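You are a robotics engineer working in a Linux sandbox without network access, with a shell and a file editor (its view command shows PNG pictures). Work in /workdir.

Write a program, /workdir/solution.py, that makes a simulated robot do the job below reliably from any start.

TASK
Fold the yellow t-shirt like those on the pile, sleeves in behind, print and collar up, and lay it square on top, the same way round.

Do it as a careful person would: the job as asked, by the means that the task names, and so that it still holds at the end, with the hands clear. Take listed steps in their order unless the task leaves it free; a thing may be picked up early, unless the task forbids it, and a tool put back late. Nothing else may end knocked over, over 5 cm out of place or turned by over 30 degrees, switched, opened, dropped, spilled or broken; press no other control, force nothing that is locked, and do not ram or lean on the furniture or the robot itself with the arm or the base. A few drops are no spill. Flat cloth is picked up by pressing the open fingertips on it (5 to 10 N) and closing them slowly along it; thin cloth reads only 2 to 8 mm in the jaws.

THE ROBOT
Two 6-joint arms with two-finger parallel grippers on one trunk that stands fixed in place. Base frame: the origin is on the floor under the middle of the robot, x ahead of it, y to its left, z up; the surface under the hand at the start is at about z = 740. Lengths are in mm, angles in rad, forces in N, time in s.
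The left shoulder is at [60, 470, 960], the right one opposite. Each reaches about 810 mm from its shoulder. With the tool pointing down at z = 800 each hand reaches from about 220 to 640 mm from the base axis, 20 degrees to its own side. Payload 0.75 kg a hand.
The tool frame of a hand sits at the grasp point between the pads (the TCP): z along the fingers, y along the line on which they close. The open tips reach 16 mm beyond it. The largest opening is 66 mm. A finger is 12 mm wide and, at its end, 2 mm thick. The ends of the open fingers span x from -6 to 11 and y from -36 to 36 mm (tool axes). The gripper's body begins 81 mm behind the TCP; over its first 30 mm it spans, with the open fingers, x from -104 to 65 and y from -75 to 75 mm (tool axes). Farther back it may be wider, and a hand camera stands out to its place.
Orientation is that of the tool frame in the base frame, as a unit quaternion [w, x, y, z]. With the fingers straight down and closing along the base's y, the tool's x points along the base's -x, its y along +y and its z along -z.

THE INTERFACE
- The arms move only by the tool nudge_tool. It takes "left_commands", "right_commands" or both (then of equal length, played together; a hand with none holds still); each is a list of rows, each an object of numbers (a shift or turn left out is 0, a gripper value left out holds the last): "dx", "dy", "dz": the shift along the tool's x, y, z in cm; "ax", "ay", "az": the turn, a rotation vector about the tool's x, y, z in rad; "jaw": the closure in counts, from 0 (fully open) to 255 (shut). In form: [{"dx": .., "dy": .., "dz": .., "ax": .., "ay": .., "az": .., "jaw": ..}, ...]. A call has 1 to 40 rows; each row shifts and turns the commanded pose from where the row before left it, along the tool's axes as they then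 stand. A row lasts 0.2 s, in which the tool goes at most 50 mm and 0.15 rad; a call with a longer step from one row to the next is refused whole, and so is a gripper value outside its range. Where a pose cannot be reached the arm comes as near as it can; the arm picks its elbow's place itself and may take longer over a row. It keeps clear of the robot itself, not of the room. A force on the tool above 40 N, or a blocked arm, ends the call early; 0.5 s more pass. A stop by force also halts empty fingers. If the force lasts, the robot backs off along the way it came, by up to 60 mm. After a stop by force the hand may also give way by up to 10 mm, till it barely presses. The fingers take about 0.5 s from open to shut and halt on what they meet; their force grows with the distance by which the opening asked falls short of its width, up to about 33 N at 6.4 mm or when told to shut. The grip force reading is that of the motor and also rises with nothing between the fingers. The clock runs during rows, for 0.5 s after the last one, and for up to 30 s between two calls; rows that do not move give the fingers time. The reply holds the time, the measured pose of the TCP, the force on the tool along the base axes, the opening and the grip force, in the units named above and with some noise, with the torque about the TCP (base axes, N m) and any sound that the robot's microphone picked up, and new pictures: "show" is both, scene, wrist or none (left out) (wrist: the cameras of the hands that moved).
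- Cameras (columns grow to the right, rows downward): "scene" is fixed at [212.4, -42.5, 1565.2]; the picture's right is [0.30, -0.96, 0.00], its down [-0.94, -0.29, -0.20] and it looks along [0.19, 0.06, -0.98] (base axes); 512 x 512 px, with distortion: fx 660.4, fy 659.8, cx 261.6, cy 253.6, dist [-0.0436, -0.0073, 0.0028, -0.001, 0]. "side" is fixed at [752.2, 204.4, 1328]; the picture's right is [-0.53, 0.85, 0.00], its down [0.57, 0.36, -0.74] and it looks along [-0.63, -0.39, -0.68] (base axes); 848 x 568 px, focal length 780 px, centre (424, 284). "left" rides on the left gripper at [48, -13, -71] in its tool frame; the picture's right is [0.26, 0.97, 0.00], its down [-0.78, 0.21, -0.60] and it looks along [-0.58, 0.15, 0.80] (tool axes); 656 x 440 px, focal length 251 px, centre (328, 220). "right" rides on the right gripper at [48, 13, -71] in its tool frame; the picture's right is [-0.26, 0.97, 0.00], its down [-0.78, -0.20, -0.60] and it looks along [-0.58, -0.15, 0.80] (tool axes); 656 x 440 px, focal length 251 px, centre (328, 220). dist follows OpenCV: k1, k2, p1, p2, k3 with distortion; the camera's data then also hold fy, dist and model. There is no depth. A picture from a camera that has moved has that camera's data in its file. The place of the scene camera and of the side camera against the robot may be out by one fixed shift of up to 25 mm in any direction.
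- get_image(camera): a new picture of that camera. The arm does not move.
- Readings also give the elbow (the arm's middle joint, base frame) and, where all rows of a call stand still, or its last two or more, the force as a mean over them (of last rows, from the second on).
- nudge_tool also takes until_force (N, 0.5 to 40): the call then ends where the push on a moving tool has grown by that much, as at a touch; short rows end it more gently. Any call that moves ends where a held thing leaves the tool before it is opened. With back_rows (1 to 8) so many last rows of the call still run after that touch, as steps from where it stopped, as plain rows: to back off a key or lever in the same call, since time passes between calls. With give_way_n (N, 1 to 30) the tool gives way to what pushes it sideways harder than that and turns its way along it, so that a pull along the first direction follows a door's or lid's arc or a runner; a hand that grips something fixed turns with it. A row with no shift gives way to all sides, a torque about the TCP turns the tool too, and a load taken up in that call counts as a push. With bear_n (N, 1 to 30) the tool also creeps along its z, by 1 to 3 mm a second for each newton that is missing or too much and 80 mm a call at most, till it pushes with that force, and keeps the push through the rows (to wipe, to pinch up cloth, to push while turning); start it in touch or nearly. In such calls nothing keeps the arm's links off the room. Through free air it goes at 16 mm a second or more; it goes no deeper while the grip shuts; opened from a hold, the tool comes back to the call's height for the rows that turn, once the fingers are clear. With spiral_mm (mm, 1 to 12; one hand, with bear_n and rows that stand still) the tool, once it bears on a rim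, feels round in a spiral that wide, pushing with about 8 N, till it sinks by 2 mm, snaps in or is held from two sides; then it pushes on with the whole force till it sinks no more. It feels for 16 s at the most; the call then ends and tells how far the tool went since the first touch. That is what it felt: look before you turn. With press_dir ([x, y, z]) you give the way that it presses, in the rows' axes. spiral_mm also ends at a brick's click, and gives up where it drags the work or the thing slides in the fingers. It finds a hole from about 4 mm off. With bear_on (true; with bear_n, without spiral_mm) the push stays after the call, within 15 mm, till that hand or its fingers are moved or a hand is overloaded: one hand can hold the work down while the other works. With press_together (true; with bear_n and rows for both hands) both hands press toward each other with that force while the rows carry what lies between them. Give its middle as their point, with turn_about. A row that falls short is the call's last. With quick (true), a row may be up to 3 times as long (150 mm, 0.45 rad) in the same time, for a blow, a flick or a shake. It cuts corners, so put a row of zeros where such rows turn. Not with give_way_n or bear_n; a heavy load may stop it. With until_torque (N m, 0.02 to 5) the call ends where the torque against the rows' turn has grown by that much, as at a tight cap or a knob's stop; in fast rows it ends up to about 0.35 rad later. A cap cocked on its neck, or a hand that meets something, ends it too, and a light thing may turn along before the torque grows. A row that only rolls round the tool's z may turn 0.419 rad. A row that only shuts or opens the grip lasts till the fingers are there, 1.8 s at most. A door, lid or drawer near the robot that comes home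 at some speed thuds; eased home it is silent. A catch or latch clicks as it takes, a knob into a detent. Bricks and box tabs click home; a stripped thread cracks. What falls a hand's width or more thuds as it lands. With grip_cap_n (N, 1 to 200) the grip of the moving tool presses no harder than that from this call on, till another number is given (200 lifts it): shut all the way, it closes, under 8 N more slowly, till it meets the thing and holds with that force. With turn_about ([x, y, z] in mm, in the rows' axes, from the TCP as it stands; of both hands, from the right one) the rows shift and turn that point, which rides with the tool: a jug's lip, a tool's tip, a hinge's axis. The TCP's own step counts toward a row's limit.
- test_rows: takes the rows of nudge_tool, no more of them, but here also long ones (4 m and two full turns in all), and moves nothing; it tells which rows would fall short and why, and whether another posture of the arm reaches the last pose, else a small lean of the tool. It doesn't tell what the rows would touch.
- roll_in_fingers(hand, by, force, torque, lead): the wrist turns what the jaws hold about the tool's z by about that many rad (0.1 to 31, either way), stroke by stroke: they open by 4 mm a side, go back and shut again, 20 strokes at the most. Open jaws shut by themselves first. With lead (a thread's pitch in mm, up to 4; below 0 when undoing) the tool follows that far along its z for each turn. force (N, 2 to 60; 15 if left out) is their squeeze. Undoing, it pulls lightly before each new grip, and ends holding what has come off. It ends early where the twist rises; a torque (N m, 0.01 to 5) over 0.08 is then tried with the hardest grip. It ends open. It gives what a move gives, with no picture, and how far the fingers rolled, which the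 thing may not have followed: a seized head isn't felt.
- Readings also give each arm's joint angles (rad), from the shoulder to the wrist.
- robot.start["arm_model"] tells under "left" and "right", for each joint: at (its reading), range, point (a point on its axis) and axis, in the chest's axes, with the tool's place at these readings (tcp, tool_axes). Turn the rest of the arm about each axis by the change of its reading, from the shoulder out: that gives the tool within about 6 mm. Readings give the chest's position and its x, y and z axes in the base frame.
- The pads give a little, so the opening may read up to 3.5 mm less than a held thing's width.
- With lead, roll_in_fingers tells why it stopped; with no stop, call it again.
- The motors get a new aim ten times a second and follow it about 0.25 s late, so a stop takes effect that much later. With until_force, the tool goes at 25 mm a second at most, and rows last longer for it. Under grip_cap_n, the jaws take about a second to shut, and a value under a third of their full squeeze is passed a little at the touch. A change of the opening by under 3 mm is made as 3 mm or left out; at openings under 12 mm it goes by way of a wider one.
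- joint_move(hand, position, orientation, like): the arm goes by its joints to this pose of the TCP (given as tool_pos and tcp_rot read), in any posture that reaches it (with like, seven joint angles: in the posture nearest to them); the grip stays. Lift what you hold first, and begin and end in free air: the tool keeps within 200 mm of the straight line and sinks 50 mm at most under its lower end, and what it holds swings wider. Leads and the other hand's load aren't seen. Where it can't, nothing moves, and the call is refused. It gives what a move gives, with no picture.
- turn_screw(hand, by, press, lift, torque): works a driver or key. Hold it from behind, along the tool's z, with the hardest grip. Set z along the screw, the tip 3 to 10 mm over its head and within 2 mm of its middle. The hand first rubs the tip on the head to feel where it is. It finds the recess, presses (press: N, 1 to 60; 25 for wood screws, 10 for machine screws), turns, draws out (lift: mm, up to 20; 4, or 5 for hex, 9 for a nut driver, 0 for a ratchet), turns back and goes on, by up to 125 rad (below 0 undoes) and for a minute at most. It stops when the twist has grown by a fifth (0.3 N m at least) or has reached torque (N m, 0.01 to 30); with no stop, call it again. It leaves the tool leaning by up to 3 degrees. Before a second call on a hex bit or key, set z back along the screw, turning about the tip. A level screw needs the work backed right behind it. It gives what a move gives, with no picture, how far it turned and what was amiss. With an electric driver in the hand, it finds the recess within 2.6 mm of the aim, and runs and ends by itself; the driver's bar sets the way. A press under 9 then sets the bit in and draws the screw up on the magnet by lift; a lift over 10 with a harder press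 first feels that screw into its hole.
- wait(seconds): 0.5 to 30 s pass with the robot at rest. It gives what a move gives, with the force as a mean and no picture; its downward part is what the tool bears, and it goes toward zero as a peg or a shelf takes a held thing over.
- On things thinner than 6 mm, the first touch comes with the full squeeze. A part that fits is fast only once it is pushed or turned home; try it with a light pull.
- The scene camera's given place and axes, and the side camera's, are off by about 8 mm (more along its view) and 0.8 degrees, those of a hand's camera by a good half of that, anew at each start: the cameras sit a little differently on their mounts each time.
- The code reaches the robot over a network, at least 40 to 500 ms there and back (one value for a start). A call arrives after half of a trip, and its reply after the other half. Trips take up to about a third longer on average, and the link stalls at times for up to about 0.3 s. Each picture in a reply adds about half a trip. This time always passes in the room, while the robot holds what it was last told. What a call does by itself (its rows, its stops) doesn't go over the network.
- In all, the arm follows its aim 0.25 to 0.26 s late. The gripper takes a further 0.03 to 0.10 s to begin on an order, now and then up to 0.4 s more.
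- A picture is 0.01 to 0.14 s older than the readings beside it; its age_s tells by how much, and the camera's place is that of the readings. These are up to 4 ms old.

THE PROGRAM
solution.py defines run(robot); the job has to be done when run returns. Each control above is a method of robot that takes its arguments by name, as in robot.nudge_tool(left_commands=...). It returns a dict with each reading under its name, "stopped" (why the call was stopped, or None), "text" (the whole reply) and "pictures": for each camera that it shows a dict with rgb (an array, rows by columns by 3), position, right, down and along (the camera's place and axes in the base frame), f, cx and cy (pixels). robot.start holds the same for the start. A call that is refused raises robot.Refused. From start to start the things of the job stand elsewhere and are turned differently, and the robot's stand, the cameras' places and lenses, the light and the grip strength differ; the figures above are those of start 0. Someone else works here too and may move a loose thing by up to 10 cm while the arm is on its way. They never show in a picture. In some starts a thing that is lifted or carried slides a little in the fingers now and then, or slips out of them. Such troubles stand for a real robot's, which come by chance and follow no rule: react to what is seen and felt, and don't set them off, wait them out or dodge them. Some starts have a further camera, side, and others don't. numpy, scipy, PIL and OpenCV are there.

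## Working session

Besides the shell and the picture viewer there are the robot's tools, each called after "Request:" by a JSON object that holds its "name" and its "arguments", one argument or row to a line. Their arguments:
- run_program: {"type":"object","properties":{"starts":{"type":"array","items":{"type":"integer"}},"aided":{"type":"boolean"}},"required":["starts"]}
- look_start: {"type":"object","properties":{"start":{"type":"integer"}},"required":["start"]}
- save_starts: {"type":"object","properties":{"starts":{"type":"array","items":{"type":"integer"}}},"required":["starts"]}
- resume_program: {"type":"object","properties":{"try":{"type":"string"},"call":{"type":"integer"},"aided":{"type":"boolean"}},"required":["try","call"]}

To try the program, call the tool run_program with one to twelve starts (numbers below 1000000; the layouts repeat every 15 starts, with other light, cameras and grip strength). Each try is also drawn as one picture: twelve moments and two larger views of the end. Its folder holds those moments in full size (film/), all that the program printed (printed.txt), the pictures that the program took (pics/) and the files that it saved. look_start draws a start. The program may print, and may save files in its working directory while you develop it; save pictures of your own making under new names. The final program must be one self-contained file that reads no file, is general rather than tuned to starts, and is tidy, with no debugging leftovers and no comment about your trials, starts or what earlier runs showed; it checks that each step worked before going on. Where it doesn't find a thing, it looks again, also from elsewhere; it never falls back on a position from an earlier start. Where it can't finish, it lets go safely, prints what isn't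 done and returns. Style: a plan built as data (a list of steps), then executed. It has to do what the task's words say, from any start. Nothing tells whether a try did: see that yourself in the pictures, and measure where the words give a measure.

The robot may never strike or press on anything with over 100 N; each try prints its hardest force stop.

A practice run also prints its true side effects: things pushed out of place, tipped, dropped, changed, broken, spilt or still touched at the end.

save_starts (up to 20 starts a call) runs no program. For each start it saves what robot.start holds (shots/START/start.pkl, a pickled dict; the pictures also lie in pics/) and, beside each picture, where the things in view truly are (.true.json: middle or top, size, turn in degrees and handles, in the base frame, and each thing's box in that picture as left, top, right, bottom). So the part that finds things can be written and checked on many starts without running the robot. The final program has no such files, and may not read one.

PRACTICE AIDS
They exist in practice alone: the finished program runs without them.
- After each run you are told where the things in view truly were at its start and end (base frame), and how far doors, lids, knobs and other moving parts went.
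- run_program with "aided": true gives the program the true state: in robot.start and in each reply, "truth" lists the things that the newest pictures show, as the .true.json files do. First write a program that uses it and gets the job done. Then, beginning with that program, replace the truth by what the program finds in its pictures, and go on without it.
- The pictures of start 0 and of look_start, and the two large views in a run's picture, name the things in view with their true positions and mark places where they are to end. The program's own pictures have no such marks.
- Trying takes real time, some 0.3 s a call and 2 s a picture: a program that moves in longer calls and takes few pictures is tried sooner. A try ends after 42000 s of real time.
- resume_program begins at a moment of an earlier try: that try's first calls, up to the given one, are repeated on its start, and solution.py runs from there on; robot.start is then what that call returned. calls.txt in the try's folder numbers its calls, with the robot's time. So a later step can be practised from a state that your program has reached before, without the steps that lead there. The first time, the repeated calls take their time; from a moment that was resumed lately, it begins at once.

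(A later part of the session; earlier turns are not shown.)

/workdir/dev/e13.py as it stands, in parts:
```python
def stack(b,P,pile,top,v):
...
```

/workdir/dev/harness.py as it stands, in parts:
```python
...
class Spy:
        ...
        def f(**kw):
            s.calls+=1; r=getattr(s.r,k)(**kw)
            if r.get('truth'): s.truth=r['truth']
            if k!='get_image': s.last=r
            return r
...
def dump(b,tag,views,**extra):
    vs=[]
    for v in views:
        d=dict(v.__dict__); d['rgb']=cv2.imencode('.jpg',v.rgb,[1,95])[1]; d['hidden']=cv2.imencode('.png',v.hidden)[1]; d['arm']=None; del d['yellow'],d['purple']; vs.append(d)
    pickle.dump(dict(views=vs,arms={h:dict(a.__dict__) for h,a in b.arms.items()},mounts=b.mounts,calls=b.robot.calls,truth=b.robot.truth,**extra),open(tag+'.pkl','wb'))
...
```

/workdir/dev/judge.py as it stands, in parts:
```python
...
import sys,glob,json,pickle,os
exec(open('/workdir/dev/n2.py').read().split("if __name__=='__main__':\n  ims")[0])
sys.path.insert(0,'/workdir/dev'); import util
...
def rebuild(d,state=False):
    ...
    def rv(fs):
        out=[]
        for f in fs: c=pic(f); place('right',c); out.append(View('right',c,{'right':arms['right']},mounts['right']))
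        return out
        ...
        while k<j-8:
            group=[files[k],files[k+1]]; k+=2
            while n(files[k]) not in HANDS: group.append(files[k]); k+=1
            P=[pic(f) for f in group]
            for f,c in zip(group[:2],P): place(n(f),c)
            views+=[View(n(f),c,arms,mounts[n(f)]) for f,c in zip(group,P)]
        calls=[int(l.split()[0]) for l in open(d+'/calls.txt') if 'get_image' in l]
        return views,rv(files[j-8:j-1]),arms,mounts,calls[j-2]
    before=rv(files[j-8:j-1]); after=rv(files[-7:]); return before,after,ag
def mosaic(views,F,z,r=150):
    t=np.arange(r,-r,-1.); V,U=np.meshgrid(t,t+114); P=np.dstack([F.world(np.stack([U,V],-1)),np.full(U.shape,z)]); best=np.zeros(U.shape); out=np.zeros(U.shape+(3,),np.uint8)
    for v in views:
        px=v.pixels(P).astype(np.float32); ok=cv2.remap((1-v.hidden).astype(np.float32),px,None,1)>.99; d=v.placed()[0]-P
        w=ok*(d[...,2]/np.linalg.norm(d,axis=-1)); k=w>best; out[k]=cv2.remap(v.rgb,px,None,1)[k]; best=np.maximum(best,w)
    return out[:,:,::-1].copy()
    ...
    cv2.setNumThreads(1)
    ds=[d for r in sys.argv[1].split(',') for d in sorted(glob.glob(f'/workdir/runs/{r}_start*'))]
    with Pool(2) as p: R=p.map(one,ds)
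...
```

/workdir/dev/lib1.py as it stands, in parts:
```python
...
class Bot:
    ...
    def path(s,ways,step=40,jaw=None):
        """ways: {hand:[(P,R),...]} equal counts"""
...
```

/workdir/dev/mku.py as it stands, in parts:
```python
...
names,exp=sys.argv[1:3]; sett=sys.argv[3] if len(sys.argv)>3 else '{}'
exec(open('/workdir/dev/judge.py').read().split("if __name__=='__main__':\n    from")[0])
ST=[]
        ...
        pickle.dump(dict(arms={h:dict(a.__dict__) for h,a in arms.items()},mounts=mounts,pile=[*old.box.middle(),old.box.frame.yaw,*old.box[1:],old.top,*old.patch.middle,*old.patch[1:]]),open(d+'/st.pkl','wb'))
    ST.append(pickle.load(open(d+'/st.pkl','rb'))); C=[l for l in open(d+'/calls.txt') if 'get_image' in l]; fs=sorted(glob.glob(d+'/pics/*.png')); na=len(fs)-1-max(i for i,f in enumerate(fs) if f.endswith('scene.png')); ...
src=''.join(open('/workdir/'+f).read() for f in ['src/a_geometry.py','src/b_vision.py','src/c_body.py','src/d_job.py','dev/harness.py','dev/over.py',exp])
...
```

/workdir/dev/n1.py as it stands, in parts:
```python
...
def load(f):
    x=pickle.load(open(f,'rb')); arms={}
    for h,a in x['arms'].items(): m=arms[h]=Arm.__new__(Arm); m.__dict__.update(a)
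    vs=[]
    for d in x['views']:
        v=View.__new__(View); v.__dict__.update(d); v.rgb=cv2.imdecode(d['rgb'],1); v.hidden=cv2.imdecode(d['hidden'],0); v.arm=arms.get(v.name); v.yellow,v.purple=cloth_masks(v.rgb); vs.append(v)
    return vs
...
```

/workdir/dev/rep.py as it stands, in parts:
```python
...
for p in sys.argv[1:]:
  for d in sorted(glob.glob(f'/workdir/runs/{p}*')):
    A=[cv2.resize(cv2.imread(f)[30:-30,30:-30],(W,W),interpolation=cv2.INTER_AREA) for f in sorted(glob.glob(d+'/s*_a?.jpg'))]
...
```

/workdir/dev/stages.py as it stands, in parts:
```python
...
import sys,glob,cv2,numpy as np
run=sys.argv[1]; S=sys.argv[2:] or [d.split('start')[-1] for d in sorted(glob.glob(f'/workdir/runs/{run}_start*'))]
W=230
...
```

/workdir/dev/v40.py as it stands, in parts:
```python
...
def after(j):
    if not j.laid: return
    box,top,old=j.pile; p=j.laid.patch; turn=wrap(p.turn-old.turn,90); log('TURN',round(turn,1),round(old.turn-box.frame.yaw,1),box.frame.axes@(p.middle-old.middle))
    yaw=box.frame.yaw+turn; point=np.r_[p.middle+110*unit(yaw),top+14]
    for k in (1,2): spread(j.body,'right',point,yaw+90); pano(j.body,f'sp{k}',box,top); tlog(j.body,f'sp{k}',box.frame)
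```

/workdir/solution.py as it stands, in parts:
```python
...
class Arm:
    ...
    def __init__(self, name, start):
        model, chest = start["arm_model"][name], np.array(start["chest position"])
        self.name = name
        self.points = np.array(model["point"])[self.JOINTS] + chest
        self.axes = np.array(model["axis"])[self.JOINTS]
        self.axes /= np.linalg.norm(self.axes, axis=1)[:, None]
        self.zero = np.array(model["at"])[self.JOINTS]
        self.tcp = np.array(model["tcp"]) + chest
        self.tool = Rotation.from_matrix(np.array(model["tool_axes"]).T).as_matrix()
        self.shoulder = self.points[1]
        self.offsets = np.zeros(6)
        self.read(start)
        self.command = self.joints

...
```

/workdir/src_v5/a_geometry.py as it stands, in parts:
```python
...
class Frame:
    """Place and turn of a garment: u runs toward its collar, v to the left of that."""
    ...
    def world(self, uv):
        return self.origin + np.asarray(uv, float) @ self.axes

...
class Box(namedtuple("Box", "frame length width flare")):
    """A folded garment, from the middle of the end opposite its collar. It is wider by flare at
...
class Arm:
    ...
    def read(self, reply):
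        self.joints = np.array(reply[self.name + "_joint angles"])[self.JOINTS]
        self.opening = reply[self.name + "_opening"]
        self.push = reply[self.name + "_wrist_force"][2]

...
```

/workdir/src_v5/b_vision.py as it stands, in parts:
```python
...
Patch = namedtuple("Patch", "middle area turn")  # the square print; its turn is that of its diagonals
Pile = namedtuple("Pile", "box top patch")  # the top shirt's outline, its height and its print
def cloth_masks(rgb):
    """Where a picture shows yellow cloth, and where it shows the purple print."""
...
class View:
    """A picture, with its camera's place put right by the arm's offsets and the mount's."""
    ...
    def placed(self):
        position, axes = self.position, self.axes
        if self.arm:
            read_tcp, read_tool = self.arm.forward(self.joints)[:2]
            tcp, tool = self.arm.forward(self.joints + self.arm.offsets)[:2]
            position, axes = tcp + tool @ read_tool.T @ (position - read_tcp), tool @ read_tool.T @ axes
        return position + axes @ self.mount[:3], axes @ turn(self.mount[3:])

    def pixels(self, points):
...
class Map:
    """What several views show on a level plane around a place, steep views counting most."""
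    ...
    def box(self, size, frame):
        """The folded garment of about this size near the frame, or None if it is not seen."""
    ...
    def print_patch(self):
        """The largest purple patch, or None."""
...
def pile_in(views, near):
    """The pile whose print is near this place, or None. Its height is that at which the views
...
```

View /workdir/tmp/m.png

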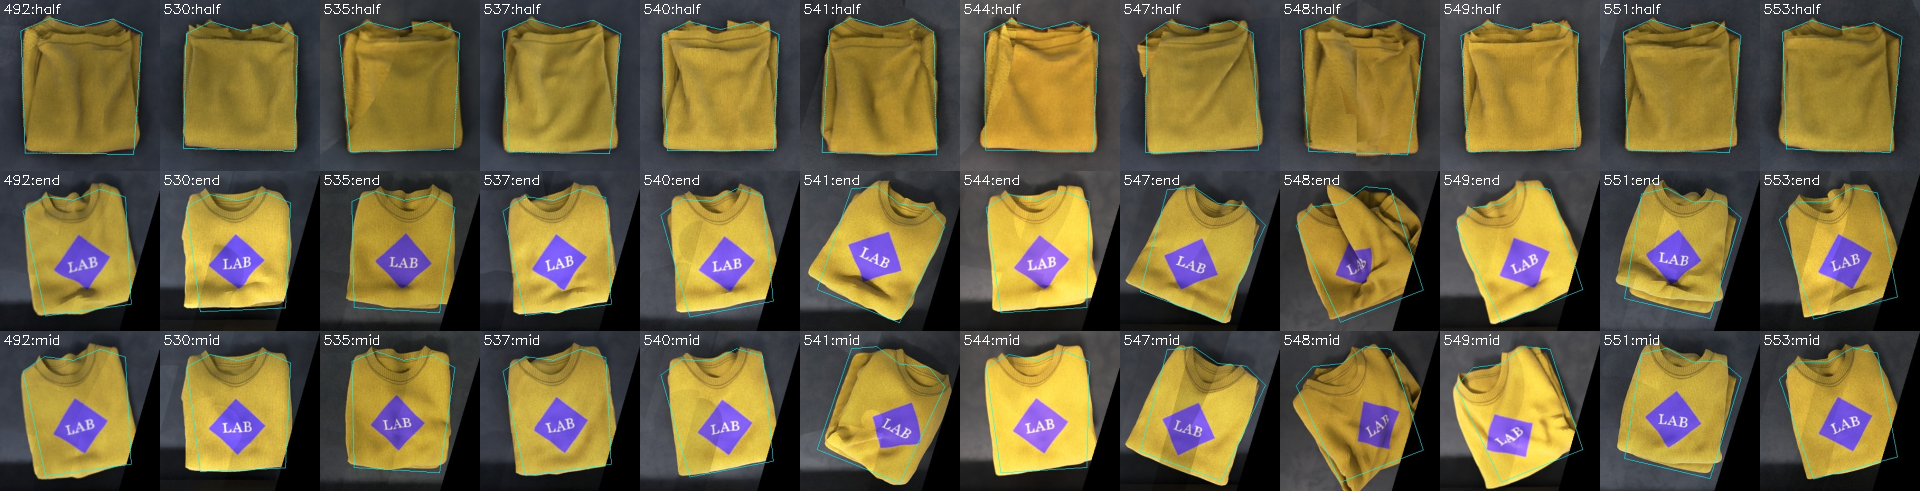

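```bash
cd /workdir && ls runs/*/s*eye* 2>/dev/null | sed 's/\/s[0-9].*//' | uniq -c | tail; ls runs/*/s*_air* 2>/dev/null | sed 's/\/s[0-9].*//' | uniq -c | tail -4; cat > dev/hv.py <<'EOF'
"""hv.py run_start...: the picture taken with the shirt hanging"""
import sys,glob,cv2,numpy as np
ims=[]
for p in sys.argv[1:]:
  for d in sorted(glob.glob(f'/workdir/runs/{p}')):
    fs=sorted(glob.glob(d+'/pics/*.png')); j=max(i for i,f in enumerate(fs) if f.endswith('scene.png'))
    im=cv2.resize(cv2.imread(fs[j+1])[:300,100:560],(306,200),interpolation=cv2.INTER_AREA); cv2.putText(im,d.split('/')[-1].replace('start',''),(3,190),0,.5,(0,0,255),2); ims.append(im)
while len(ims)%6: ims.append(ims[0]*0)
cv2.imwrite('/workdir/tmp/m.png',np.vstack([np.hstack(ims[k:k+6]) for k in range(0,len(ims),6)]))
EOF
python3 dev/hv.py '048_*' '053_*'; grep -A32 "STEP end" runs/053_start548/log.txt | cut -c1-170; grep -A32 "STEP end" runs/053_start544/log.txt | cut -c1-170
```

```text
      5 runs/039_start422
      5 runs/039_start423
      5 runs/039_start424
      5 runs/039_start425
      5 runs/039_start426
      5 runs/039_start427
      5 runs/039_start428
      5 runs/039_start429
      5 runs/039_start430
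      5 runs/039_start431
      3 runs/019_start108
STEP end
  box [227.8 189.7  21.5]
end local [-0.1  0. ] 0.0
#245 t=397 w=8609 press>settle>move r [398.5  10.6 765.5 -91.2  10.3   0.2] e[1.5 6.6 2.5] Fz1.7 o66.0
#246 t=399 w=8626 press>settle>move r [395.5   2.8 759.7 -92.2   9.7  -0.7] e[ 0.1  5.6 -0.8] Fz0.6 o66.0
#247 t=401 w=8642 press>settle>move r [396.7   4.8 764.8 -92.1  10.2  -0.3] e[-0.2  6.4  1. ] Fz1.1 o66.0
#248 t=402 w=8647 press>shift>move r [397.4   5.  754.2 -92.   10.3  -0.3] e[0.5 6.6 1.4] Fz1.3 o66.0
#249 t=403 w=8667 pinch>press>hold r [396.8   4.5 746.2 -92.   10.2  -0.4] e[-2.5  6.2  7. ] Fz6.5 o66.0
#250 t=406 w=8717 lay_on_pile>grab>pinch r [420.3   8.8 746.3 -92.1  10.5   0.2] e[-3.  11.3  7. ] Fz8.7 o6.2
#251 t=408 w=8752 follow>follow>move r [421.9  -2.9 783.  -92.2  12.4  -1.2] e[  3.6  -0.6 -16.3] Fz-2.6 o5.2
#252 t=410 w=8780 follow>follow>move r [393.6   8.6 843.  -92.3   9.5  -2.1] e[  1.9  -1.6 -19.6] Fz-3.1 o5.2
#253 t=412 w=8812 follow>follow>move r [336.4  13.5 921.  -92.2   3.5  -2. ] e[  3.    0.2 -19.9] Fz-4.3 o5.2
#254 t=414 w=8839 follow>follow>move r [322.4 -28.3 983.4 -82.7   0.1  -0.8] e[  1.7   4.9 -12.8] Fz0.5 o5.2
#255 t=416 w=8879 follow>follow>move r [ 363.5 -160.4 1005.2  -42.9   -0.3   -0.5] e[ 0.7  3.9 -9.4] Fz1.0 o5.2
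#256 t=420 w=8938 follow>follow>move r [ 429.8 -275.1 1003.2   32.6   -0.6    0.3] e[ 0.5  4.1 -8.2] Fz0.0 o5.2
#257 t=423 w=8999 follow>follow>move r [ 607.9 -310.7 1013.8  107.4   16.3    6. ] e[-2.4  3.7 -6.3] Fz-4.1 o5.2
#258 t=424 w=9014 follow>follow>move r [ 610.9 -309.9 1011.4  107.7   16.4    6.1] e[-2.3  4.1 -6.9] Fz-3.0 o5.2
  patch Patch(middle=array([ 437.8, -327.1]), area=np.float64(2428.0), turn=np.float64(-43.22080190997013))
#260 t=426 w=9054 follow>follow>move r [ 670.7 -311.2 1009.9  107.5   27.6    9. ] e[-2.5  3.2 -9. ] Fz-3.4 o5.2
#261 t=428 w=9074 follow>follow>move r [ 671.8 -310.5 1013.5  107.5   28.     9.3] e[-1.5  3.  -7.4] Fz-4.2 o5.2
  patch None
#263 t=430 w=9115 follow>follow>move r [ 615.4 -236.6 1001.1  108.1   21.1    8.1] e[  3.1   1.8 -18.2] Fz0.0 o5.2
#264 t=431 w=9129 follow>follow>move r [ 610.3 -237.9 1008.2  107.9   20.8    7.9] e[  2.5  -0.8 -21.9] Fz-3.5 o5.2
  patch None
#266 t=433 w=9154 follow>follow>move r [ 607.4 -271.5 1018.9  107.8   17.     6. ] e[-0.9  3.  -5. ] Fz-4.5 o5.2
#267 t=434 w=9167 follow>follow>move r [ 611.6 -274.6 1001.2  107.7   16.8    6. ] e[-0.2  3.7 -5.7] Fz2.6 o5.2
#268 t=436 w=9200 follow>follow>move r [ 569.8 -288.3  934.7  108.    -0.1    0.6] e[-0.9  4.1 -3.3] Fz-2.7 o5.2
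#269 t=438 w=9229 follow>follow>move r [ 502.5 -311.1  878.2  107.8   -1.     0.3] e[  0.5   4.5 -12. ] Fz-1.6 o5.2
#270 t=440 w=9265 follow>follow>move r [ 433.5 -335.7  846.7  107.8   -0.3    0.5] e[ 2.   3.2 -7. ] Fz-1.9 o5.2
#271 t=442 w=9310 follow>follow>move r [ 383.7 -350.   817.3  107.7    0.5    0.8] e[ 5.5  4.8 -3.7] Fz-0.1 o5.2
#272 t=443 w=9351 follow>follow>move r [ 419.  -336.7  815.5  108.     0.     0.7] e[-2.2  4.3 -1.3] Fz3.1 o5.2
#273 t=444 w=9377 follow>follow>move r [ 425.9 -334.2  813.5  108.4    0.     0.7] e[-3.   6.3 -0.8] Fz4.6 o5.2
TRUTH F2 calls 273 {'centre': [468.0, -323.0, 820.0], 'top_z': 866.0, 'lies_open': 0.23} [[211.0, 37.0, 807.0], [187.0, -88.0, 804.0], [143.0, 37.0, 822.0], [133.0, -32.0
STEP end
  box [221.6 187.    5.3]
end local [-0.6  0. ] 0.0
#236 t=306 w=8294 press>settle>move r [397.9  10.3 768.6 -90.7  10.6   0.4] e[-0.2  3.7  5.6] Fz2.6 o66.1
#237 t=307 w=8297 press>settle>move r [397.6   6.8 762.3 -91.3  10.   -0.3] e[-0.6  4.   4.9] Fz3.4 o66.1
#238 t=308 w=8306 press>shift>move r [396.8   5.8 750.3 -91.2   9.7  -0.6] e[-1.5  3.   3.8] Fz2.4 o66.1
#239 t=309 w=8320 pinch>press>hold r [396.9   5.3 746.9 -91.3   9.7  -0.8] e[-2.5  2.6  7. ] Fz9.1 o66.1
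#240 t=313 w=8379 lay_on_pile>grab>pinch r [420.5  11.9 747.1 -91.1  10.4   0.1] e[-2.8  9.6  7. ] Fz8.4 o8.4
#241 t=314 w=8410 follow>follow>move r [416.6   1.9 783.8 -91.4  13.4  -1. ] e[ -1.7  -0.4 -16.3] Fz-2.2 o8.1
#242 t=316 w=8436 follow>follow>move r [396.5   7.2 842.2 -91.6   9.7  -1.9] e[ -0.7  -5.5 -21.2] Fz-4.5 o8.1
#243 t=318 w=8467 follow>follow>move r [335.3  17.5 921.8 -91.1   6.   -2.1] e[ -0.9  -1.4 -21.5] Fz-4.0 o8.1
#244 t=319 w=8495 follow>follow>move r [324.8 -25.7 985.7 -81.5   0.7  -0.7] e[ -0.8   4.5 -12.9] Fz1.9 o8.1
#245 t=321 w=8596 follow>follow>move r [ 366.8 -158.5 1001.9  -41.8   -0.    -0.5] e[-1.5  3.2 -8. ] Fz1.5 o7.8
#246 t=324 w=8744 follow>follow>move r [ 429.7 -298.3  997.6   24.3   -0.2   -0. ] e[-1.8  1.  -7.2] Fz0.0 o7.6
#247 t=326 w=8811 follow>follow>move r [ 502.8 -330.3 1009.2   89.9   -0.1    0.5] e[-5.7  1.8 -4.9] Fz-4.0 o7.3
#248 t=327 w=8823 follow>follow>move r [ 505.9 -330.8 1007.8   90.2    0.     0.4] e[-6.5  2.2 -4. ] Fz-4.1 o7.3
  patch Patch(middle=array([ 314. , -300.3]), area=np.float64(4392.0), turn=np.float64(2.392487269586321))
#250 t=328 w=8848 follow>follow>move r [ 508.7 -300.8  996.3   90.1   -0.1    0.4] e[-4.4 -2.5 -4.5] Fz-3.5 o7.3
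#251 t=329 w=8866 follow>follow>move r [ 507.6 -296.1  997.2   90.2    0.1    0.4] e[-3.5 -2.5 -4.2] Fz-3.9 o7.3
#252 t=331 w=8907 follow>follow>move r [ 467.8 -294.9  923.9   90.1   -0.4    0.2] e[-0.8 -0.9 -8.4] Fz-1.6 o7.3
#253 t=332 w=8955 follow>follow>move r [ 393.9 -295.8  887.7   90.    -0.1    0.3] e[-0.6  0.4 -5.1] Fz-0.4 o7.3
#254 t=334 w=8999 follow>follow>move r [ 324.5 -296.8  841.8   89.7    0.2    0.4] e[ 1.3  1.4 -4.2] Fz-1.4 o7.3
#255 t=335 w=9053 follow>follow>move r [ 273.6 -297.7  816.2   89.8    1.1    0.7] e[ 6.1  2.  -2. ] Fz2.4 o7.3
#256 t=336 w=9114 follow>follow>move r [ 306.1 -297.3  812.9   90.3    0.3    0.3] e[-5.7  2.5 -2.1] Fz6.2 o7.3
#257 t=337 w=9144 follow>follow>move r [ 318.1 -296.8  813.7   90.4    0.3    0.3] e[-5.4  3.6 -1.4] Fz3.7 o7.3
TRUTH F2 calls 257 {'centre': [356.0, -300.0, 819.0], 'top_z': 860.0, 'lies_open': 0.21} [[201.0, 52.0, 810.0], [213.0, -37.0, 812.0], [131.0, 42.0, 824.0], [119.0, -52.0
#258 t=339 w=9184 lay_on_pile>g>let_go r [ 290.5 -301.2  813.1   90.5    0.5    0.4] e[ 2.   1.3 -5. ] Fz-1.0 o24.6
#259 t=340 w=9206 g>let_go>move r [ 285.2 -304.7  859.1   90.4   -0.1   -0. ] e[-3.3 -2.2 -9. ] Fz-4.2 o24.4
  patch Patch(middle=array([ 343.5, -304.6]), area=np.float64(5036.0), turn=np.float64(7.651939413348439))
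  patch Patch(middle=array([ 332.1, -303.7]), area=np.float64(4244.0), turn=np.float64(7.542174229767763))
  box [216.  188.3 -15.5]
  pile_in (array([ 357.7, -303.5]), 7.1, 825)
TRUTH end calls 281 {'centre': [345.0, -304.0, 816.0], 'top_z': 847.0, 'lies_open': 0.27} [[201.0, 52.0, 811.0], [213.0, -37.0, 812.0], [129.0, 42.0, 825.0], [118.0, -53.
```

View /workdir/tmp/m.png

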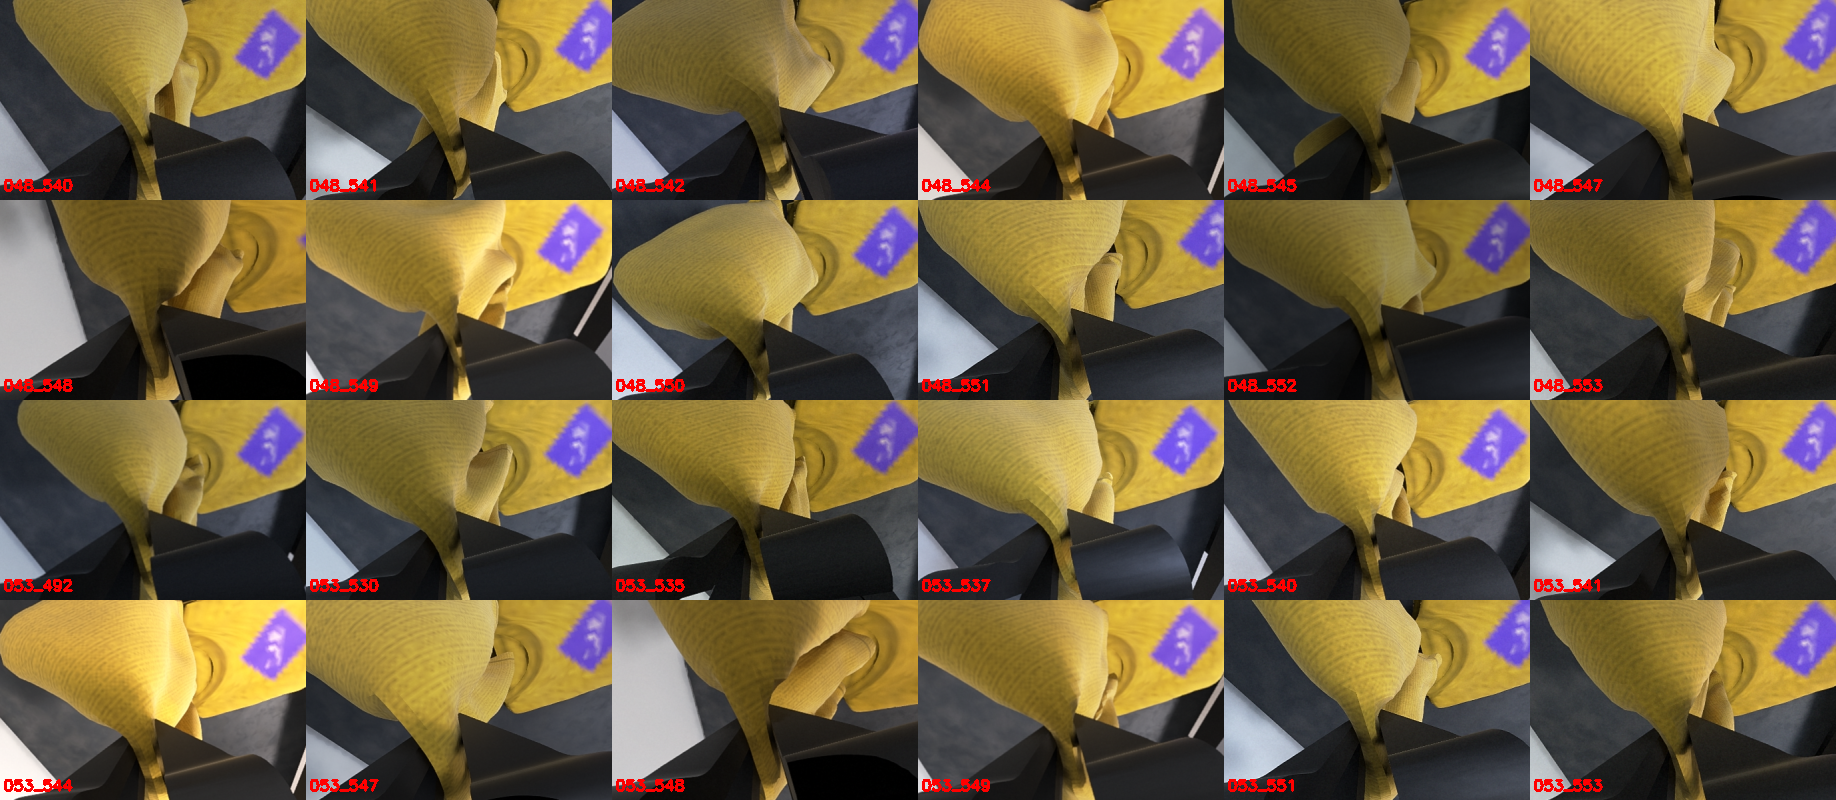

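```bash
cd /workdir && ls runs/039_start422 | tr '\n' ' '; cat dev/v39.py; cat dev/eye.py; python3 - <<'EOF'
import glob,cv2,numpy as np
rows=[]
for s in (422,424,427,429,431):
    fs=sorted(glob.glob(f'runs/039_start{s}/s*eye*')); r=[]
    for f in fs:
        im=cv2.imread(f); b,g,R=cv2.split(im.astype(int)); m=((R-b>.35*R)&(R>60)&(g>.58*R)).astype(np.uint8)
        ys,xs=np.nonzero(cv2.erode(m,np.ones((3,3)))); cx,cy=(xs.min()+xs.max())//2,(ys.min()+ys.max())//2; h=max(np.ptp(xs),np.ptp(ys))//2+10
        p=np.pad(im,((400,400),(400,400),(0,0))); r.append(cv2.resize(p[400+cy-h:400+cy+h,400+cx-h:400+cx+h],(260,260)))
    r.append(cv2.resize(cv2.imread(sorted(glob.glob(f'runs/039_start{s}/s*_end.jpg'))[0]),(260,260)))
    rows.append(np.hstack(r))
cv2.imwrite('tmp/m.png',np.vstack(rows))
EOF
```

```text
calls.txt end.pkl film film.png half.pkl log.txt mid.pkl pics printed.txt s01_turned.jpg s02_foldA.jpg s03_slid.jpg s04_foldB.jpg s05_back.jpg s06_half.jpg s07_eyea.jpg s08_eyesnap.jpg s09_eyeb.jpg s10_eyel10.jpg s11_eyel21.jpg s12_end.jpg s13_mid.jpg s14_low.jpg solution.py VARIANTS={k:dict(eye=1,snap=78,tilt=45) for k in range(15)}
def setup(v): pass
def eye(j,tag):
    if V.get('eye'): save(j.body,'eye'+tag,j.body.view('left').rgb[::-1,::-1])
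def lay(self):
    body,arm=self.body,self.body.arms['right']; self.observe(self.seen_as_it_was); self.make_room(); packet=self.box
    self.grab({'right':Grip(packet.frame.world((0,-7)),packet.frame.yaw,6,OPEN,10,-90,scoop=24)},CLOTH+6.5,at_corner=False)
    start=body.actual('right'); bite,aside=packet.frame.local(start); log('bite',bite,aside)
    hanging,held=packet.length-bite,Frame(start,packet.frame.yaw); box,top,_=self.pile
    yaw=start[3]+180+wrap(box.frame.yaw-packet.frame.yaw); eased=lambda p:arm.eased(p,(p[3]+90,p[3]-90)); U=unit(box.frame.yaw)
    u,v=np.add(V.get('aim',AIM_OFF),((box.length-packet.length)/2+bite,-aside))
    room=np.linalg.norm(box.frame.world((u,0))-arm.shoulder[:2])-NEAREST; u-=min(room,0); room=max(room,0); log('room',room)
    def P(d,h,t=0):
        t=min(t,np.degrees(np.arcsin(np.clip((d-20)/WRIST,0,1))))
        return eased(pose(box.frame.world((u+d,v)),top+4+h,yaw,t*U))
    lift=[eased(pose(held.world((a,b)),start[2]+height,start[3]+turned,dip*unit(held.yaw+turned))) for a,b,height,turned,dip in lifting_course(top+hanging+29-start[2])]
    body.carry({'right':lift[:4]},step=18); body.carry({'right':lift[4:]},step=20); H=P(hanging+25,hanging+25)
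    body.carry({'right':[pose((430,min(H[1],-260)),H[2],(lift[-1][3]+yaw)/2)]},step=18); self.pile_below(H)
    if V.get('eye'): body.travel({'left':pose((500,max(box.middle()[1]+330,-50)),910,-95,52*unit(-95))}); eye(self,'a')
    if V.get('snap'):
        A=pose((560,-290),H[2]+10,yaw+wrap(-30-box.frame.yaw),V['snap']*unit(-30)); log('snap',A); body.carry({'right':[A]*3},step=18); eye(self,'snap')
    T=V.get('tilt',0); course=laying_course(hanging,room)
    path=[P(d,h,T) for d,h in course]; log([int(np.linalg.norm(p[4:])) for p in path])
    body.carry({'right':path[:1]*2},step=18); eye(self,'b')
    for a,c in [(1,10),(10,21)] if V.get('eye') else [(1,21)]: body.carry({'right':path[a:c]},piece=4,step=25); eye(self,f'l{c}')
    body.let_go({'right':-min(35,room)*U})
    if V.get('eye'): self.make_room()
PLAN[9]=PLAN[9]._replace(act=lay)
"""eye.py dirs: side views and the end in a row"""
import sys,glob,re,cv2,numpy as np
rows=[]; W=200
for p in sys.argv[1:]:
  for d in sorted(glob.glob(f'/workdir/runs/{p}*')):
    ims=[]
    for f in sorted(glob.glob(d+'/s*.jpg')):
        im=cv2.imread(f)
        if 'eye' in f: im=im[90:440,155:505]
        else: im=im[25:-25,25:-25]
        im=cv2.resize(im,(W,W),interpolation=cv2.INTER_AREA); cv2.putText(im,d[-3:]+f.split('/')[-1][3:-4],(3,13),0,.45,(255,255,255),1); ims.append(im)
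    rows.append(ims); o=[]
    for l in open(d+'/log.txt'):
        if l.startswith('TRUTH end '): P=eval(l[l.index('} [[')+2:]); f=lambda p:'%d,%d,%d'%tuple(p); o.append(f"{re.search(r'top_z.: (\d+)',l)[1]} h {f(P[0])} {f(P[1])} n {f(P[4])}")
    print(d.split('/')[-1],' | '.join(o))
n=max(map(len,rows)); per=max(8//n,1); rows=[np.hstack(r+[r[0]*0]*(n-len(r))) for r in rows]
while len(rows)%per: rows.append(rows[0]*0)
cv2.imwrite('/workdir/tmp/m.png',np.vstack([np.hstack(rows[k:k+per]) for k in range(0,len(rows),per)]))
```

View /workdir/tmp/m.png

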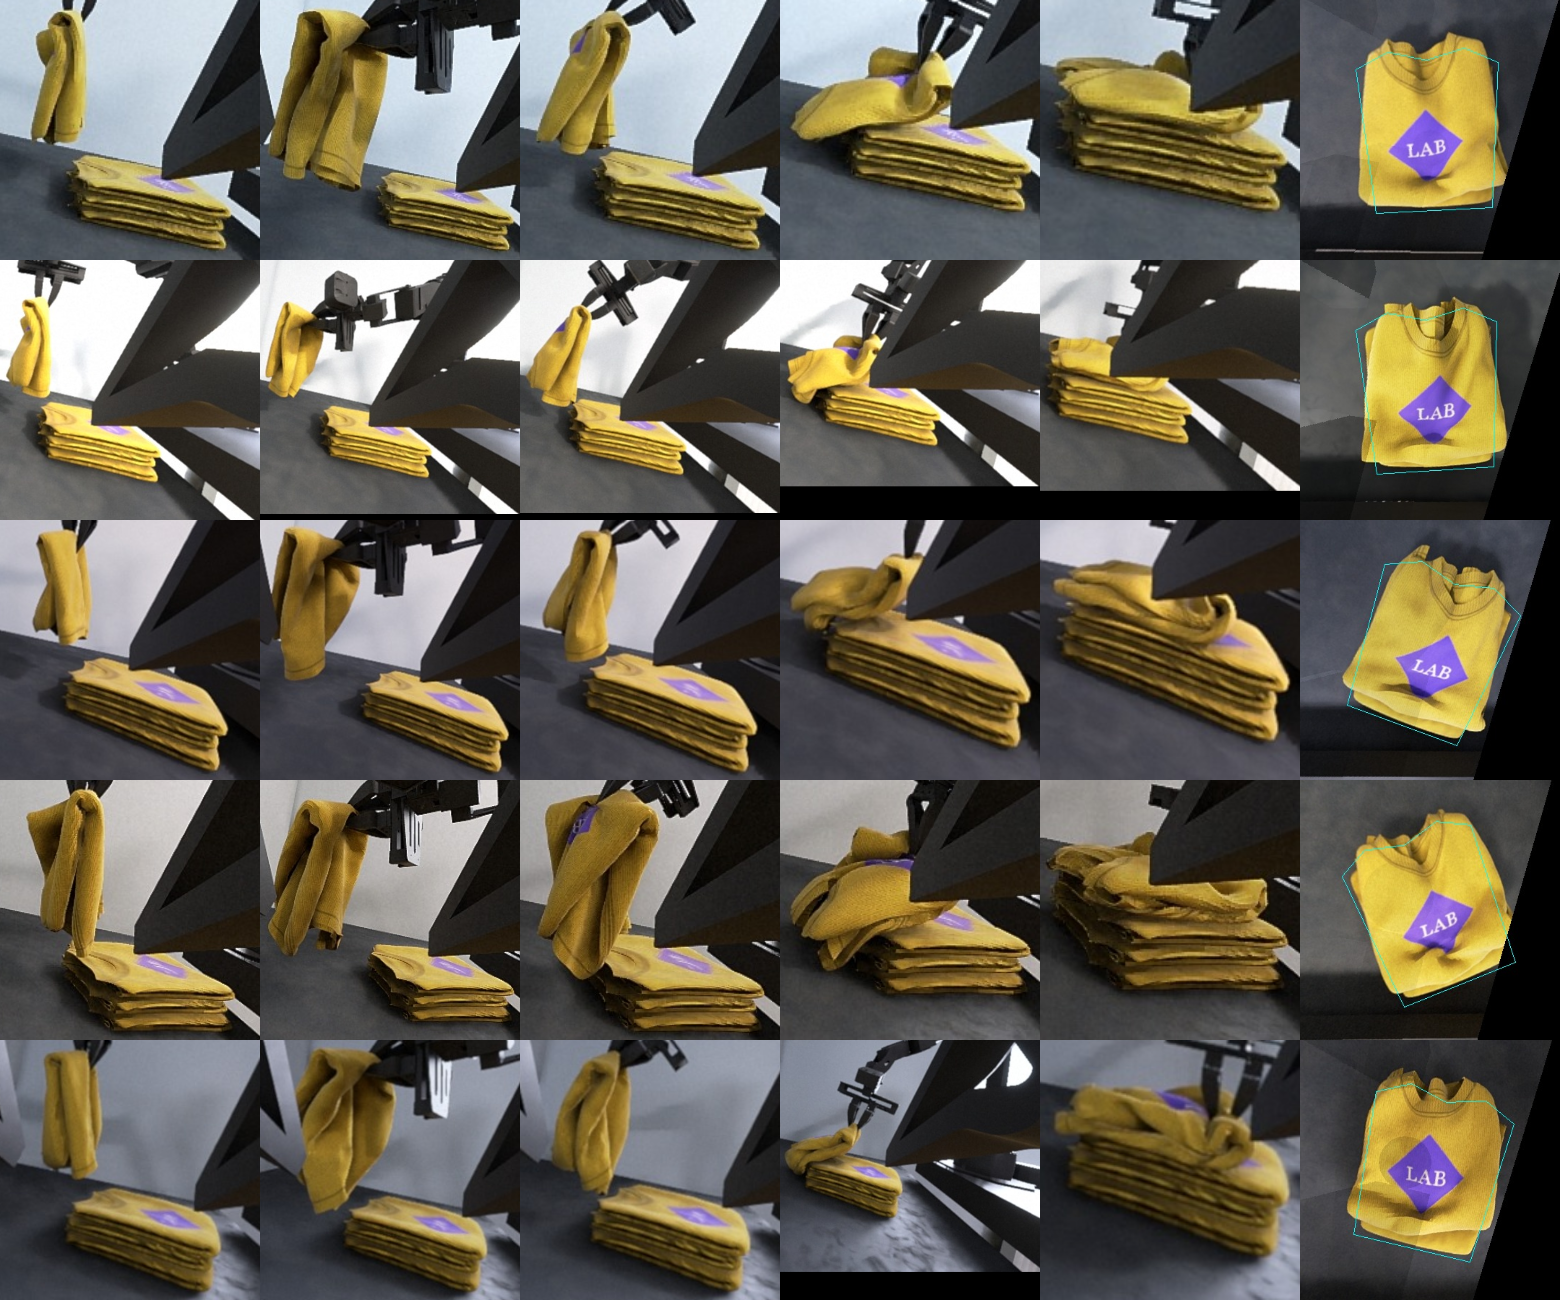

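```bash
cd /workdir && for r in 040 041 042 043 044 045; do d=$(ls -d runs/${r}_* | head -1); echo $r $(ls -d runs/${r}_* | wc -l) $(grep -c "hanging + 44" $d/solution.py) $(grep -o "AIM_ASIDE, AIM_TURN = .*" $d/solution.py | head -1) $(ls $d/log.txt 2>/dev/null); done; cat > dev/laid.py <<'EOF'
"""laid.py runs: post-lay view sorted by layout"""
import sys,glob,cv2,numpy as np
W=128; cols={}
for run in sys.argv[1].split(','):
  for d in glob.glob(f'/workdir/runs/{run}_start*'):
    s=int(d.split('start')[-1]); fs=sorted(glob.glob(d+'/pics/*.png')); j=max(i for i,f in enumerate(fs) if f.endswith('scene.png')); after=fs[j+1:]
    C=[l for l in open(d+'/calls.txt')]; 
    import json
    z=[json.load(open(f[:-3]+'json'))['position'][2] for f in after[:5]]; k=next(i for i,q in enumerate(z) if q>1115)
    im=cv2.imread(after[k+3]); b,g,r=cv2.split(im.astype(int)); m=((r-b>.35*r)&(r>60)&(g>.58*r)).astype(np.uint8)
    n,lab,st,ce=cv2.connectedComponentsWithStats(m); q=1+st[1:,4].argmax(); x,y,w,h=st[q,:4]; e=max(w,h)//2+4
    p=np.pad(im,((400,400),(400,400),(0,0))); c=cv2.resize(p[400+y+h//2-e:400+y+h//2+e,400+x+w//2-e:400+x+w//2+e],(W,W),interpolation=cv2.INTER_AREA)
    c=np.rot90(c).copy(); cv2.putText(c,f'{run[1:]}_{s}',(2,11),0,.38,(255,255,255),1); cols.setdefault(s%15,[]).append(c)
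n=max(map(len,cols.values()))
cv2.imwrite('/workdir/tmp/m.png',np.hstack([np.vstack(cols[k]+[np.zeros((W,W,3),np.uint8)]*(n-len(cols[k]))) for k in sorted(cols)]))
EOF
python3 dev/laid.py 041,042,043,044,045,048,053
```

```text
040 12 0 runs/040_start435/log.txt
041 12 1 AIM_ASIDE, AIM_TURN = 5.0, -2.0 runs/041_start450/log.txt
042 12 1 AIM_ASIDE, AIM_TURN = 5.0, -2.0 runs/042_start465/log.txt
043 12 1 AIM_ASIDE, AIM_TURN = 5.0, -3.5
044 12 1 AIM_ASIDE, AIM_TURN = 5.0, -3.5
045 12 1 AIM_ASIDE, AIM_TURN = 6.0, -3.0
```

View /workdir/tmp/m.png

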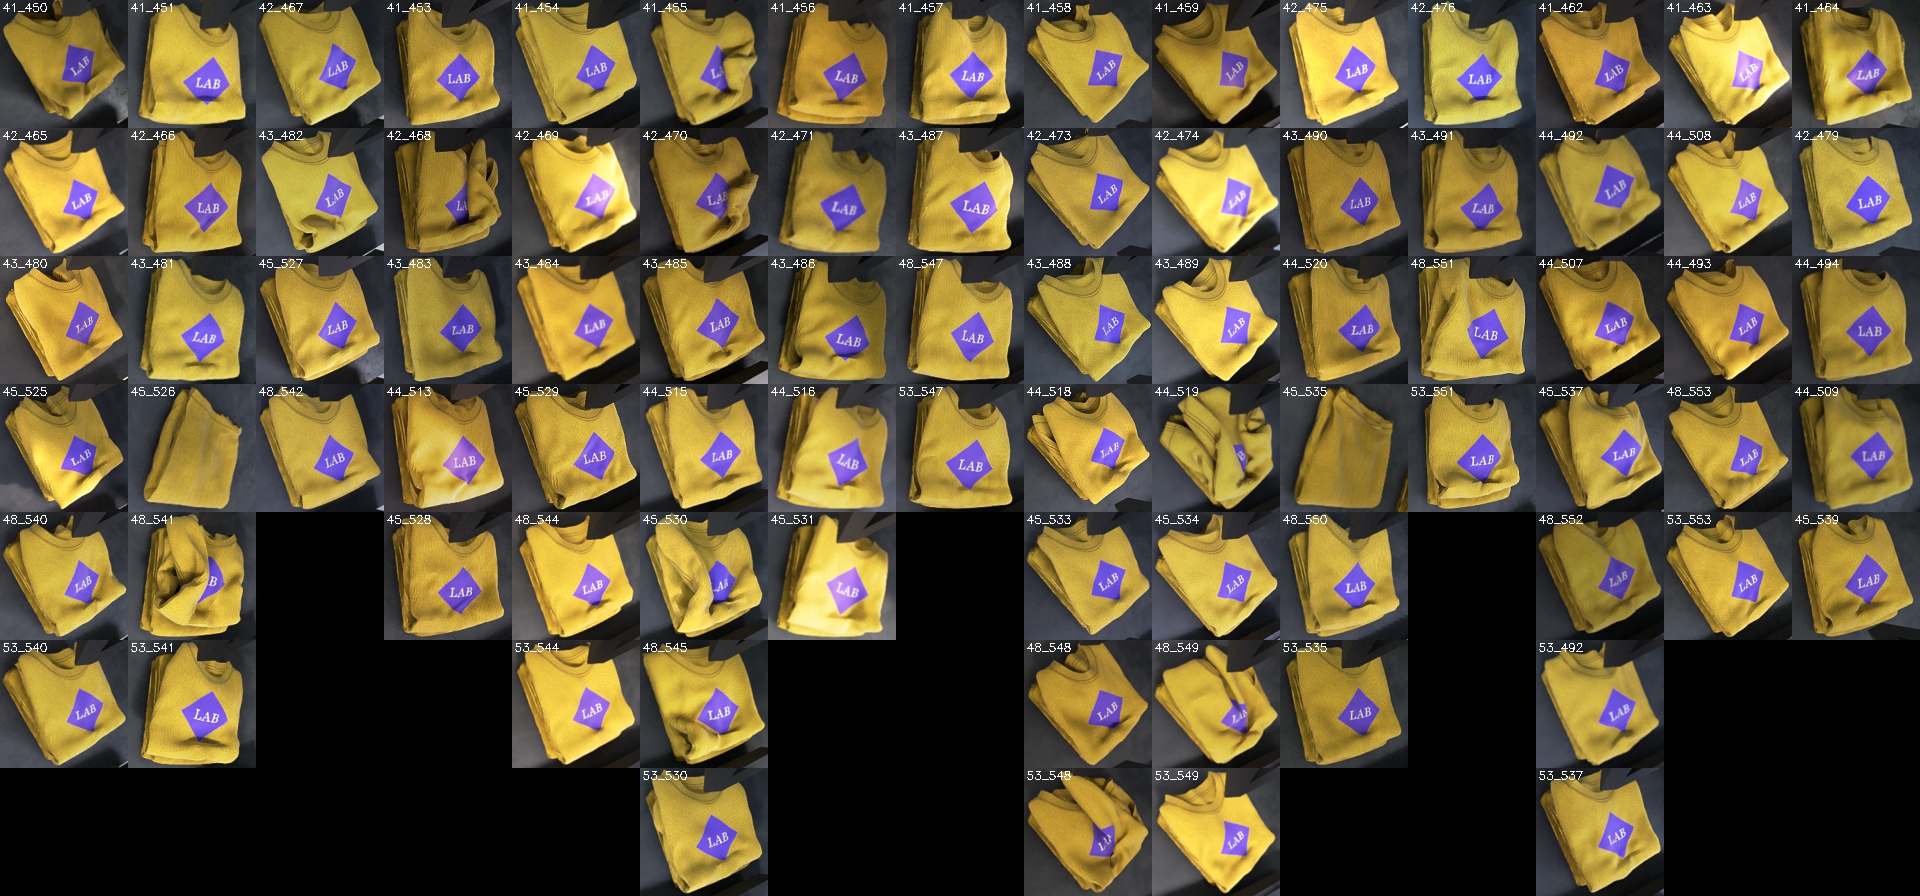

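```bash
cd /workdir && cat > dev/warp.py <<'EOF'
"""warp.py runs: the survey views before laying, as laid and at the end, with the pile, to tmp/w/"""
import sys,glob,json,pickle,os
src=open('/workdir/dev/judge.py').read().split("def mosaic")[0]
src=src.replace("    before=rv(files[j-8:j-1]); after=rv(files[-7:]); return before,after,ag","""    before=rv(files[j-8:j-1]); rest=[f for f in files[j+1:] if n(f)=='right']; Z=[json.load(open(f[:-3]+'json'))['position'][2] for f in rest]
    starts=[]; i=0
    while i+7<=len(rest):
        A=[json.load(open(f[:-3]+'json')) for f in rest[i:i+3]]
        if min(Z[i:i+3])>1115 and all(abs(a['right'][1])>.85 for a in A): starts.append(i); i+=7
        else: i+=1
    return before,[rv(rest[i:i+7]) for i in starts],ag""")
exec(src)
def one(d):
    name=d.split('/')[-1].replace('start',''); f=f'/workdir/tmp/w/{name}.pkl'
    if os.path.exists(f): return name
    try:
        before,surveys,ag=rebuild(d); old=pile_in(before,Map(before[:3],(400,-400),330,800).print_patch().middle); out=[]
        for vs in surveys:
            new=pile_in(vs,old.patch.middle)
            out.append(dict(new=new and dict(top=new.top,mid=new.patch.middle,area=new.patch.area,turn=new.patch.turn,box=(new.box.frame.origin,new.box.frame.yaw,*new.box[1:])),
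                views=[dict(jpg=cv2.imencode('.jpg',v.rgb,[1,97])[1],hidden=cv2.imencode('.png',v.hidden)[1],placed=v.placed(),focal=v.focal,centre=v.centre,lens=v.lens) for v in vs]))
        pickle.dump(dict(old=dict(top=old.top,mid=old.patch.middle,area=old.patch.area,turn=old.patch.turn,box=(old.box.frame.origin,old.box.frame.yaw,*old.box[1:])),surveys=out),open(f,'wb'))
        return f'{name}:{len(out)}'
    except Exception as e: return f'{name} ERR {e!r}'
if __name__=='__main__':
    from multiprocessing import Pool
    cv2.setNumThreads(1); os.makedirs('/workdir/tmp/w',exist_ok=True)
    ds=[d for r in sys.argv[1].split(',') for d in sorted(glob.glob(f'/workdir/runs/{r}_start*'))]
    with Pool(2) as p: print(*p.map(one,ds,1))
EOF
time OMP_NUM_THREADS=1 python3 dev/warp.py 048,053,045,044,043,042,041
```

```text
048_540:0 048_541:0 048_542:0 048_544:0 048_545:0 048_547:0 048_548:0 048_549:0 048_550:0 048_551:0 048_552:0 048_553:0 053_492:0 053_530:0 053_535:0 053_537:0 053_540:0 053_541:0 053_544:0 053_547:0 053_548:0 053_549:0 053_551:0 053_553:0 045_525:0 045_526:0 045_527:0 045_528:0 045_529:0 045_530:0 045_531:0 045_533:0 045_534:0 045_535:0 045_537:0 045_539:0 044_492:0 044_493:0 044_494:0 044_507:0 044_508:0 044_509:0 044_513:0 044_515:0 044_516:0 044_518:0 044_519:0 044_520:0 043_480:0 043_481:0 043_482:0 043_483:0 043_484:0 043_485:0 043_486:0 043_487:0 043_488:0 043_489:0 043_490:0 043_491:0 042_465:0 042_466:0 042_467:0 042_468:0 042_469:0 042_470:0 042_471:0 042_473:0 042_474:0 042_475:0 042_476:0 042_479:0 041_450:0 041_451:0 041_453:0 041_454:0 041_455:0 041_456:0 041_457:0 041_458:0 041_459:0 041_462:0 041_463:0 041_464:0
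real	2m47.384s
user	5m23.325s
sys	0m2.255s
```

```bash
cd /workdir && python3 - <<'EOF'
import glob,json
for d in ['runs/048_start541','runs/053_start541']:
    fs=sorted(glob.glob(d+'/pics/*.json')); fs=[f for f in fs if 'true' not in f]; j=max(i for i,f in enumerate(fs) if f.endswith('scene.json'))
    for f in fs[j+1:j+17]:
        a=json.load(open(f)); print(f[-14:-5],[round(x) for x in a['position']],[round(x,2) for x in a['right']],end=' | ')
    print()
EOF
```

```text
318_right [486, -588, 1102] [-0.76, 0.65, 0.03] | 331_right [214, -422, 1133] [0.25, 0.97, -0.02] | 333_right [193, -423, 1118] [0.25, 0.97, 0.06] | 335_right [176, -423, 1092] [0.22, 0.97, 0.13] | 337_right [407, -286, 1133] [0.97, -0.25, 0.02] | 339_right [409, -266, 1116] [0.97, -0.24, 0.1] | 342_right [552, -501, 1088] [-0.7, -0.71, 0.06] | 344_right [410, -559, 1110] [-0.72, 0.7, 0.04] | 382_right [214, -422, 1133] [0.27, 0.96, -0.02] | 384_right [192, -423, 1118] [0.25, 0.97, 0.07] | 386_right [177, -422, 1093] [0.23, 0.97, 0.13] | 389_right [396, -285, 1134] [0.96, -0.26, 0.02] | 391_right [397, -263, 1116] [0.96, -0.25, 0.1] | 393_right [538, -498, 1089] [-0.7, -0.71, 0.06] | 395_right [395, -556, 1110] [-0.71, 0.7, 0.04] | 
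283_right [487, -588, 1106] [-0.76, 0.65, 0.02] | 296_right [209, -422, 1138] [0.25, 0.97, -0.03] | 298_right [188, -422, 1124] [0.25, 0.97, 0.05] | 300_right [171, -422, 1099] [0.23, 0.97, 0.12] | 302_right [392, -270, 1136] [0.96, -0.26, 0.03] | 305_right [394, -250, 1120] [0.96, -0.25, 0.1] | 307_right [534, -485, 1094] [-0.7, -0.71, 0.07] | 309_right [392, -543, 1117] [-0.71, 0.7, 0.03] | 311_right [369, -452, 1097] [-0.96, 0.25, -0.08] | 313_right [367, -450, 1092] [-0.97, 0.26, 0.01] | 316_right [366, -450, 1091] [-0.96, 0.25, 0.08] | 318_right [367, -450, 1093] [-0.97, 0.22, 0.14] | 390_right [211, -422, 1138] [0.28, 0.96, -0.03] | 392_right [188, -422, 1123] [0.26, 0.97, 0.05] | 394_right [172, -422, 1098] [0.23, 0.97, 0.12] | 396_right [369, -312, 1136] [0.97, -0.25, 0.02] | 
```

```bash
cd /workdir && sed -i "s/min(Z\[i:i+3\])>1115 and all(abs(a\['right'\]\[1\])>.85 for a in A)/all(a['right'][1]>.9 for a in A)/" dev/warp.py && rm -r tmp/w && OMP_NUM_THREADS=1 python3 dev/warp.py 048,053,045,044,043,042,041 | tr ' ' '\n' | grep -v ":2$" | tr '\n' ' '
cat > dev/dark.py <<'EOF'
import sys,glob,pickle
exec(open('/workdir/src/a_geometry.py').read()+open('/workdir/src/b_vision.py').read())
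def load(f):
    x=pickle.load(open(f,'rb')); P=lambda p:p and Pile(Box(Frame(*p['box'][:2]),*p['box'][2:]),p['top'],Patch(p['mid'],p['area'],p['turn'])); S=[]
    for s in x['surveys']:
        vs=[]
        for d in s['views']:
            v=View.__new__(View); v.rgb=cv2.imdecode(d['jpg'],1); v.hidden=cv2.imdecode(d['hidden'],0); v.placed=(lambda p:lambda:p)(d['placed']); v.focal,v.centre,v.lens=d['focal'],d['centre'],d['lens']; v.yellow,v.purple=cloth_masks(v.rgb); vs.append(v)
        S.append((P(s['new']),vs))
    return P(x['old']),S
def warp(v,F,z,us,vs):
    V,U=np.meshgrid(vs,us); P=np.dstack([F.world(np.stack([U,V],-1)),np.full(U.shape,z)]); px=v.pixels(P).astype(np.float32)
    return cv2.remap(cv2.GaussianBlur(v.rgb,(0,0),1.2),px,None,1),cv2.remap((1-v.hidden).astype(np.float32),px,None,1)>.99,cv2.remap(cv2.erode(v.yellow,np.ones((3,3))).astype(np.float32),px,None,1)>.99,cv2.remap(cv2.dilate(v.purple,np.ones((9,9))).astype(np.float32),px,None,1)>0
EOF
cat > tmp/t.py <<'EOF'
exec(open('/workdir/dev/dark.py').read())
rows=[]
for nm,k in [('048_551',0),('048_551',1),('048_541',1),('048_549',1),('042_470',0),('048_548',0),('053_541',0),('053_549',0),('048_540',0)]:
    old,S=load(f'tmp/w/{nm}.pkl'); new,vs=S[k]
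    r=[warp(v,old.box.frame,old.top+30,np.arange(260,-40,-1.6),np.arange(140,-140,-1.6))[0][:,:,::-1].copy() for v in vs]; cv2.putText(r[0],nm+f':{k}',(2,12),0,.45,(255,255,255),1); rows.append(np.hstack(r))
cv2.imwrite('tmp/m.png',np.vstack(rows))
EOF
python3 tmp/t.py
```

```text
048_549:4 053_548:4 044_519:4 
```

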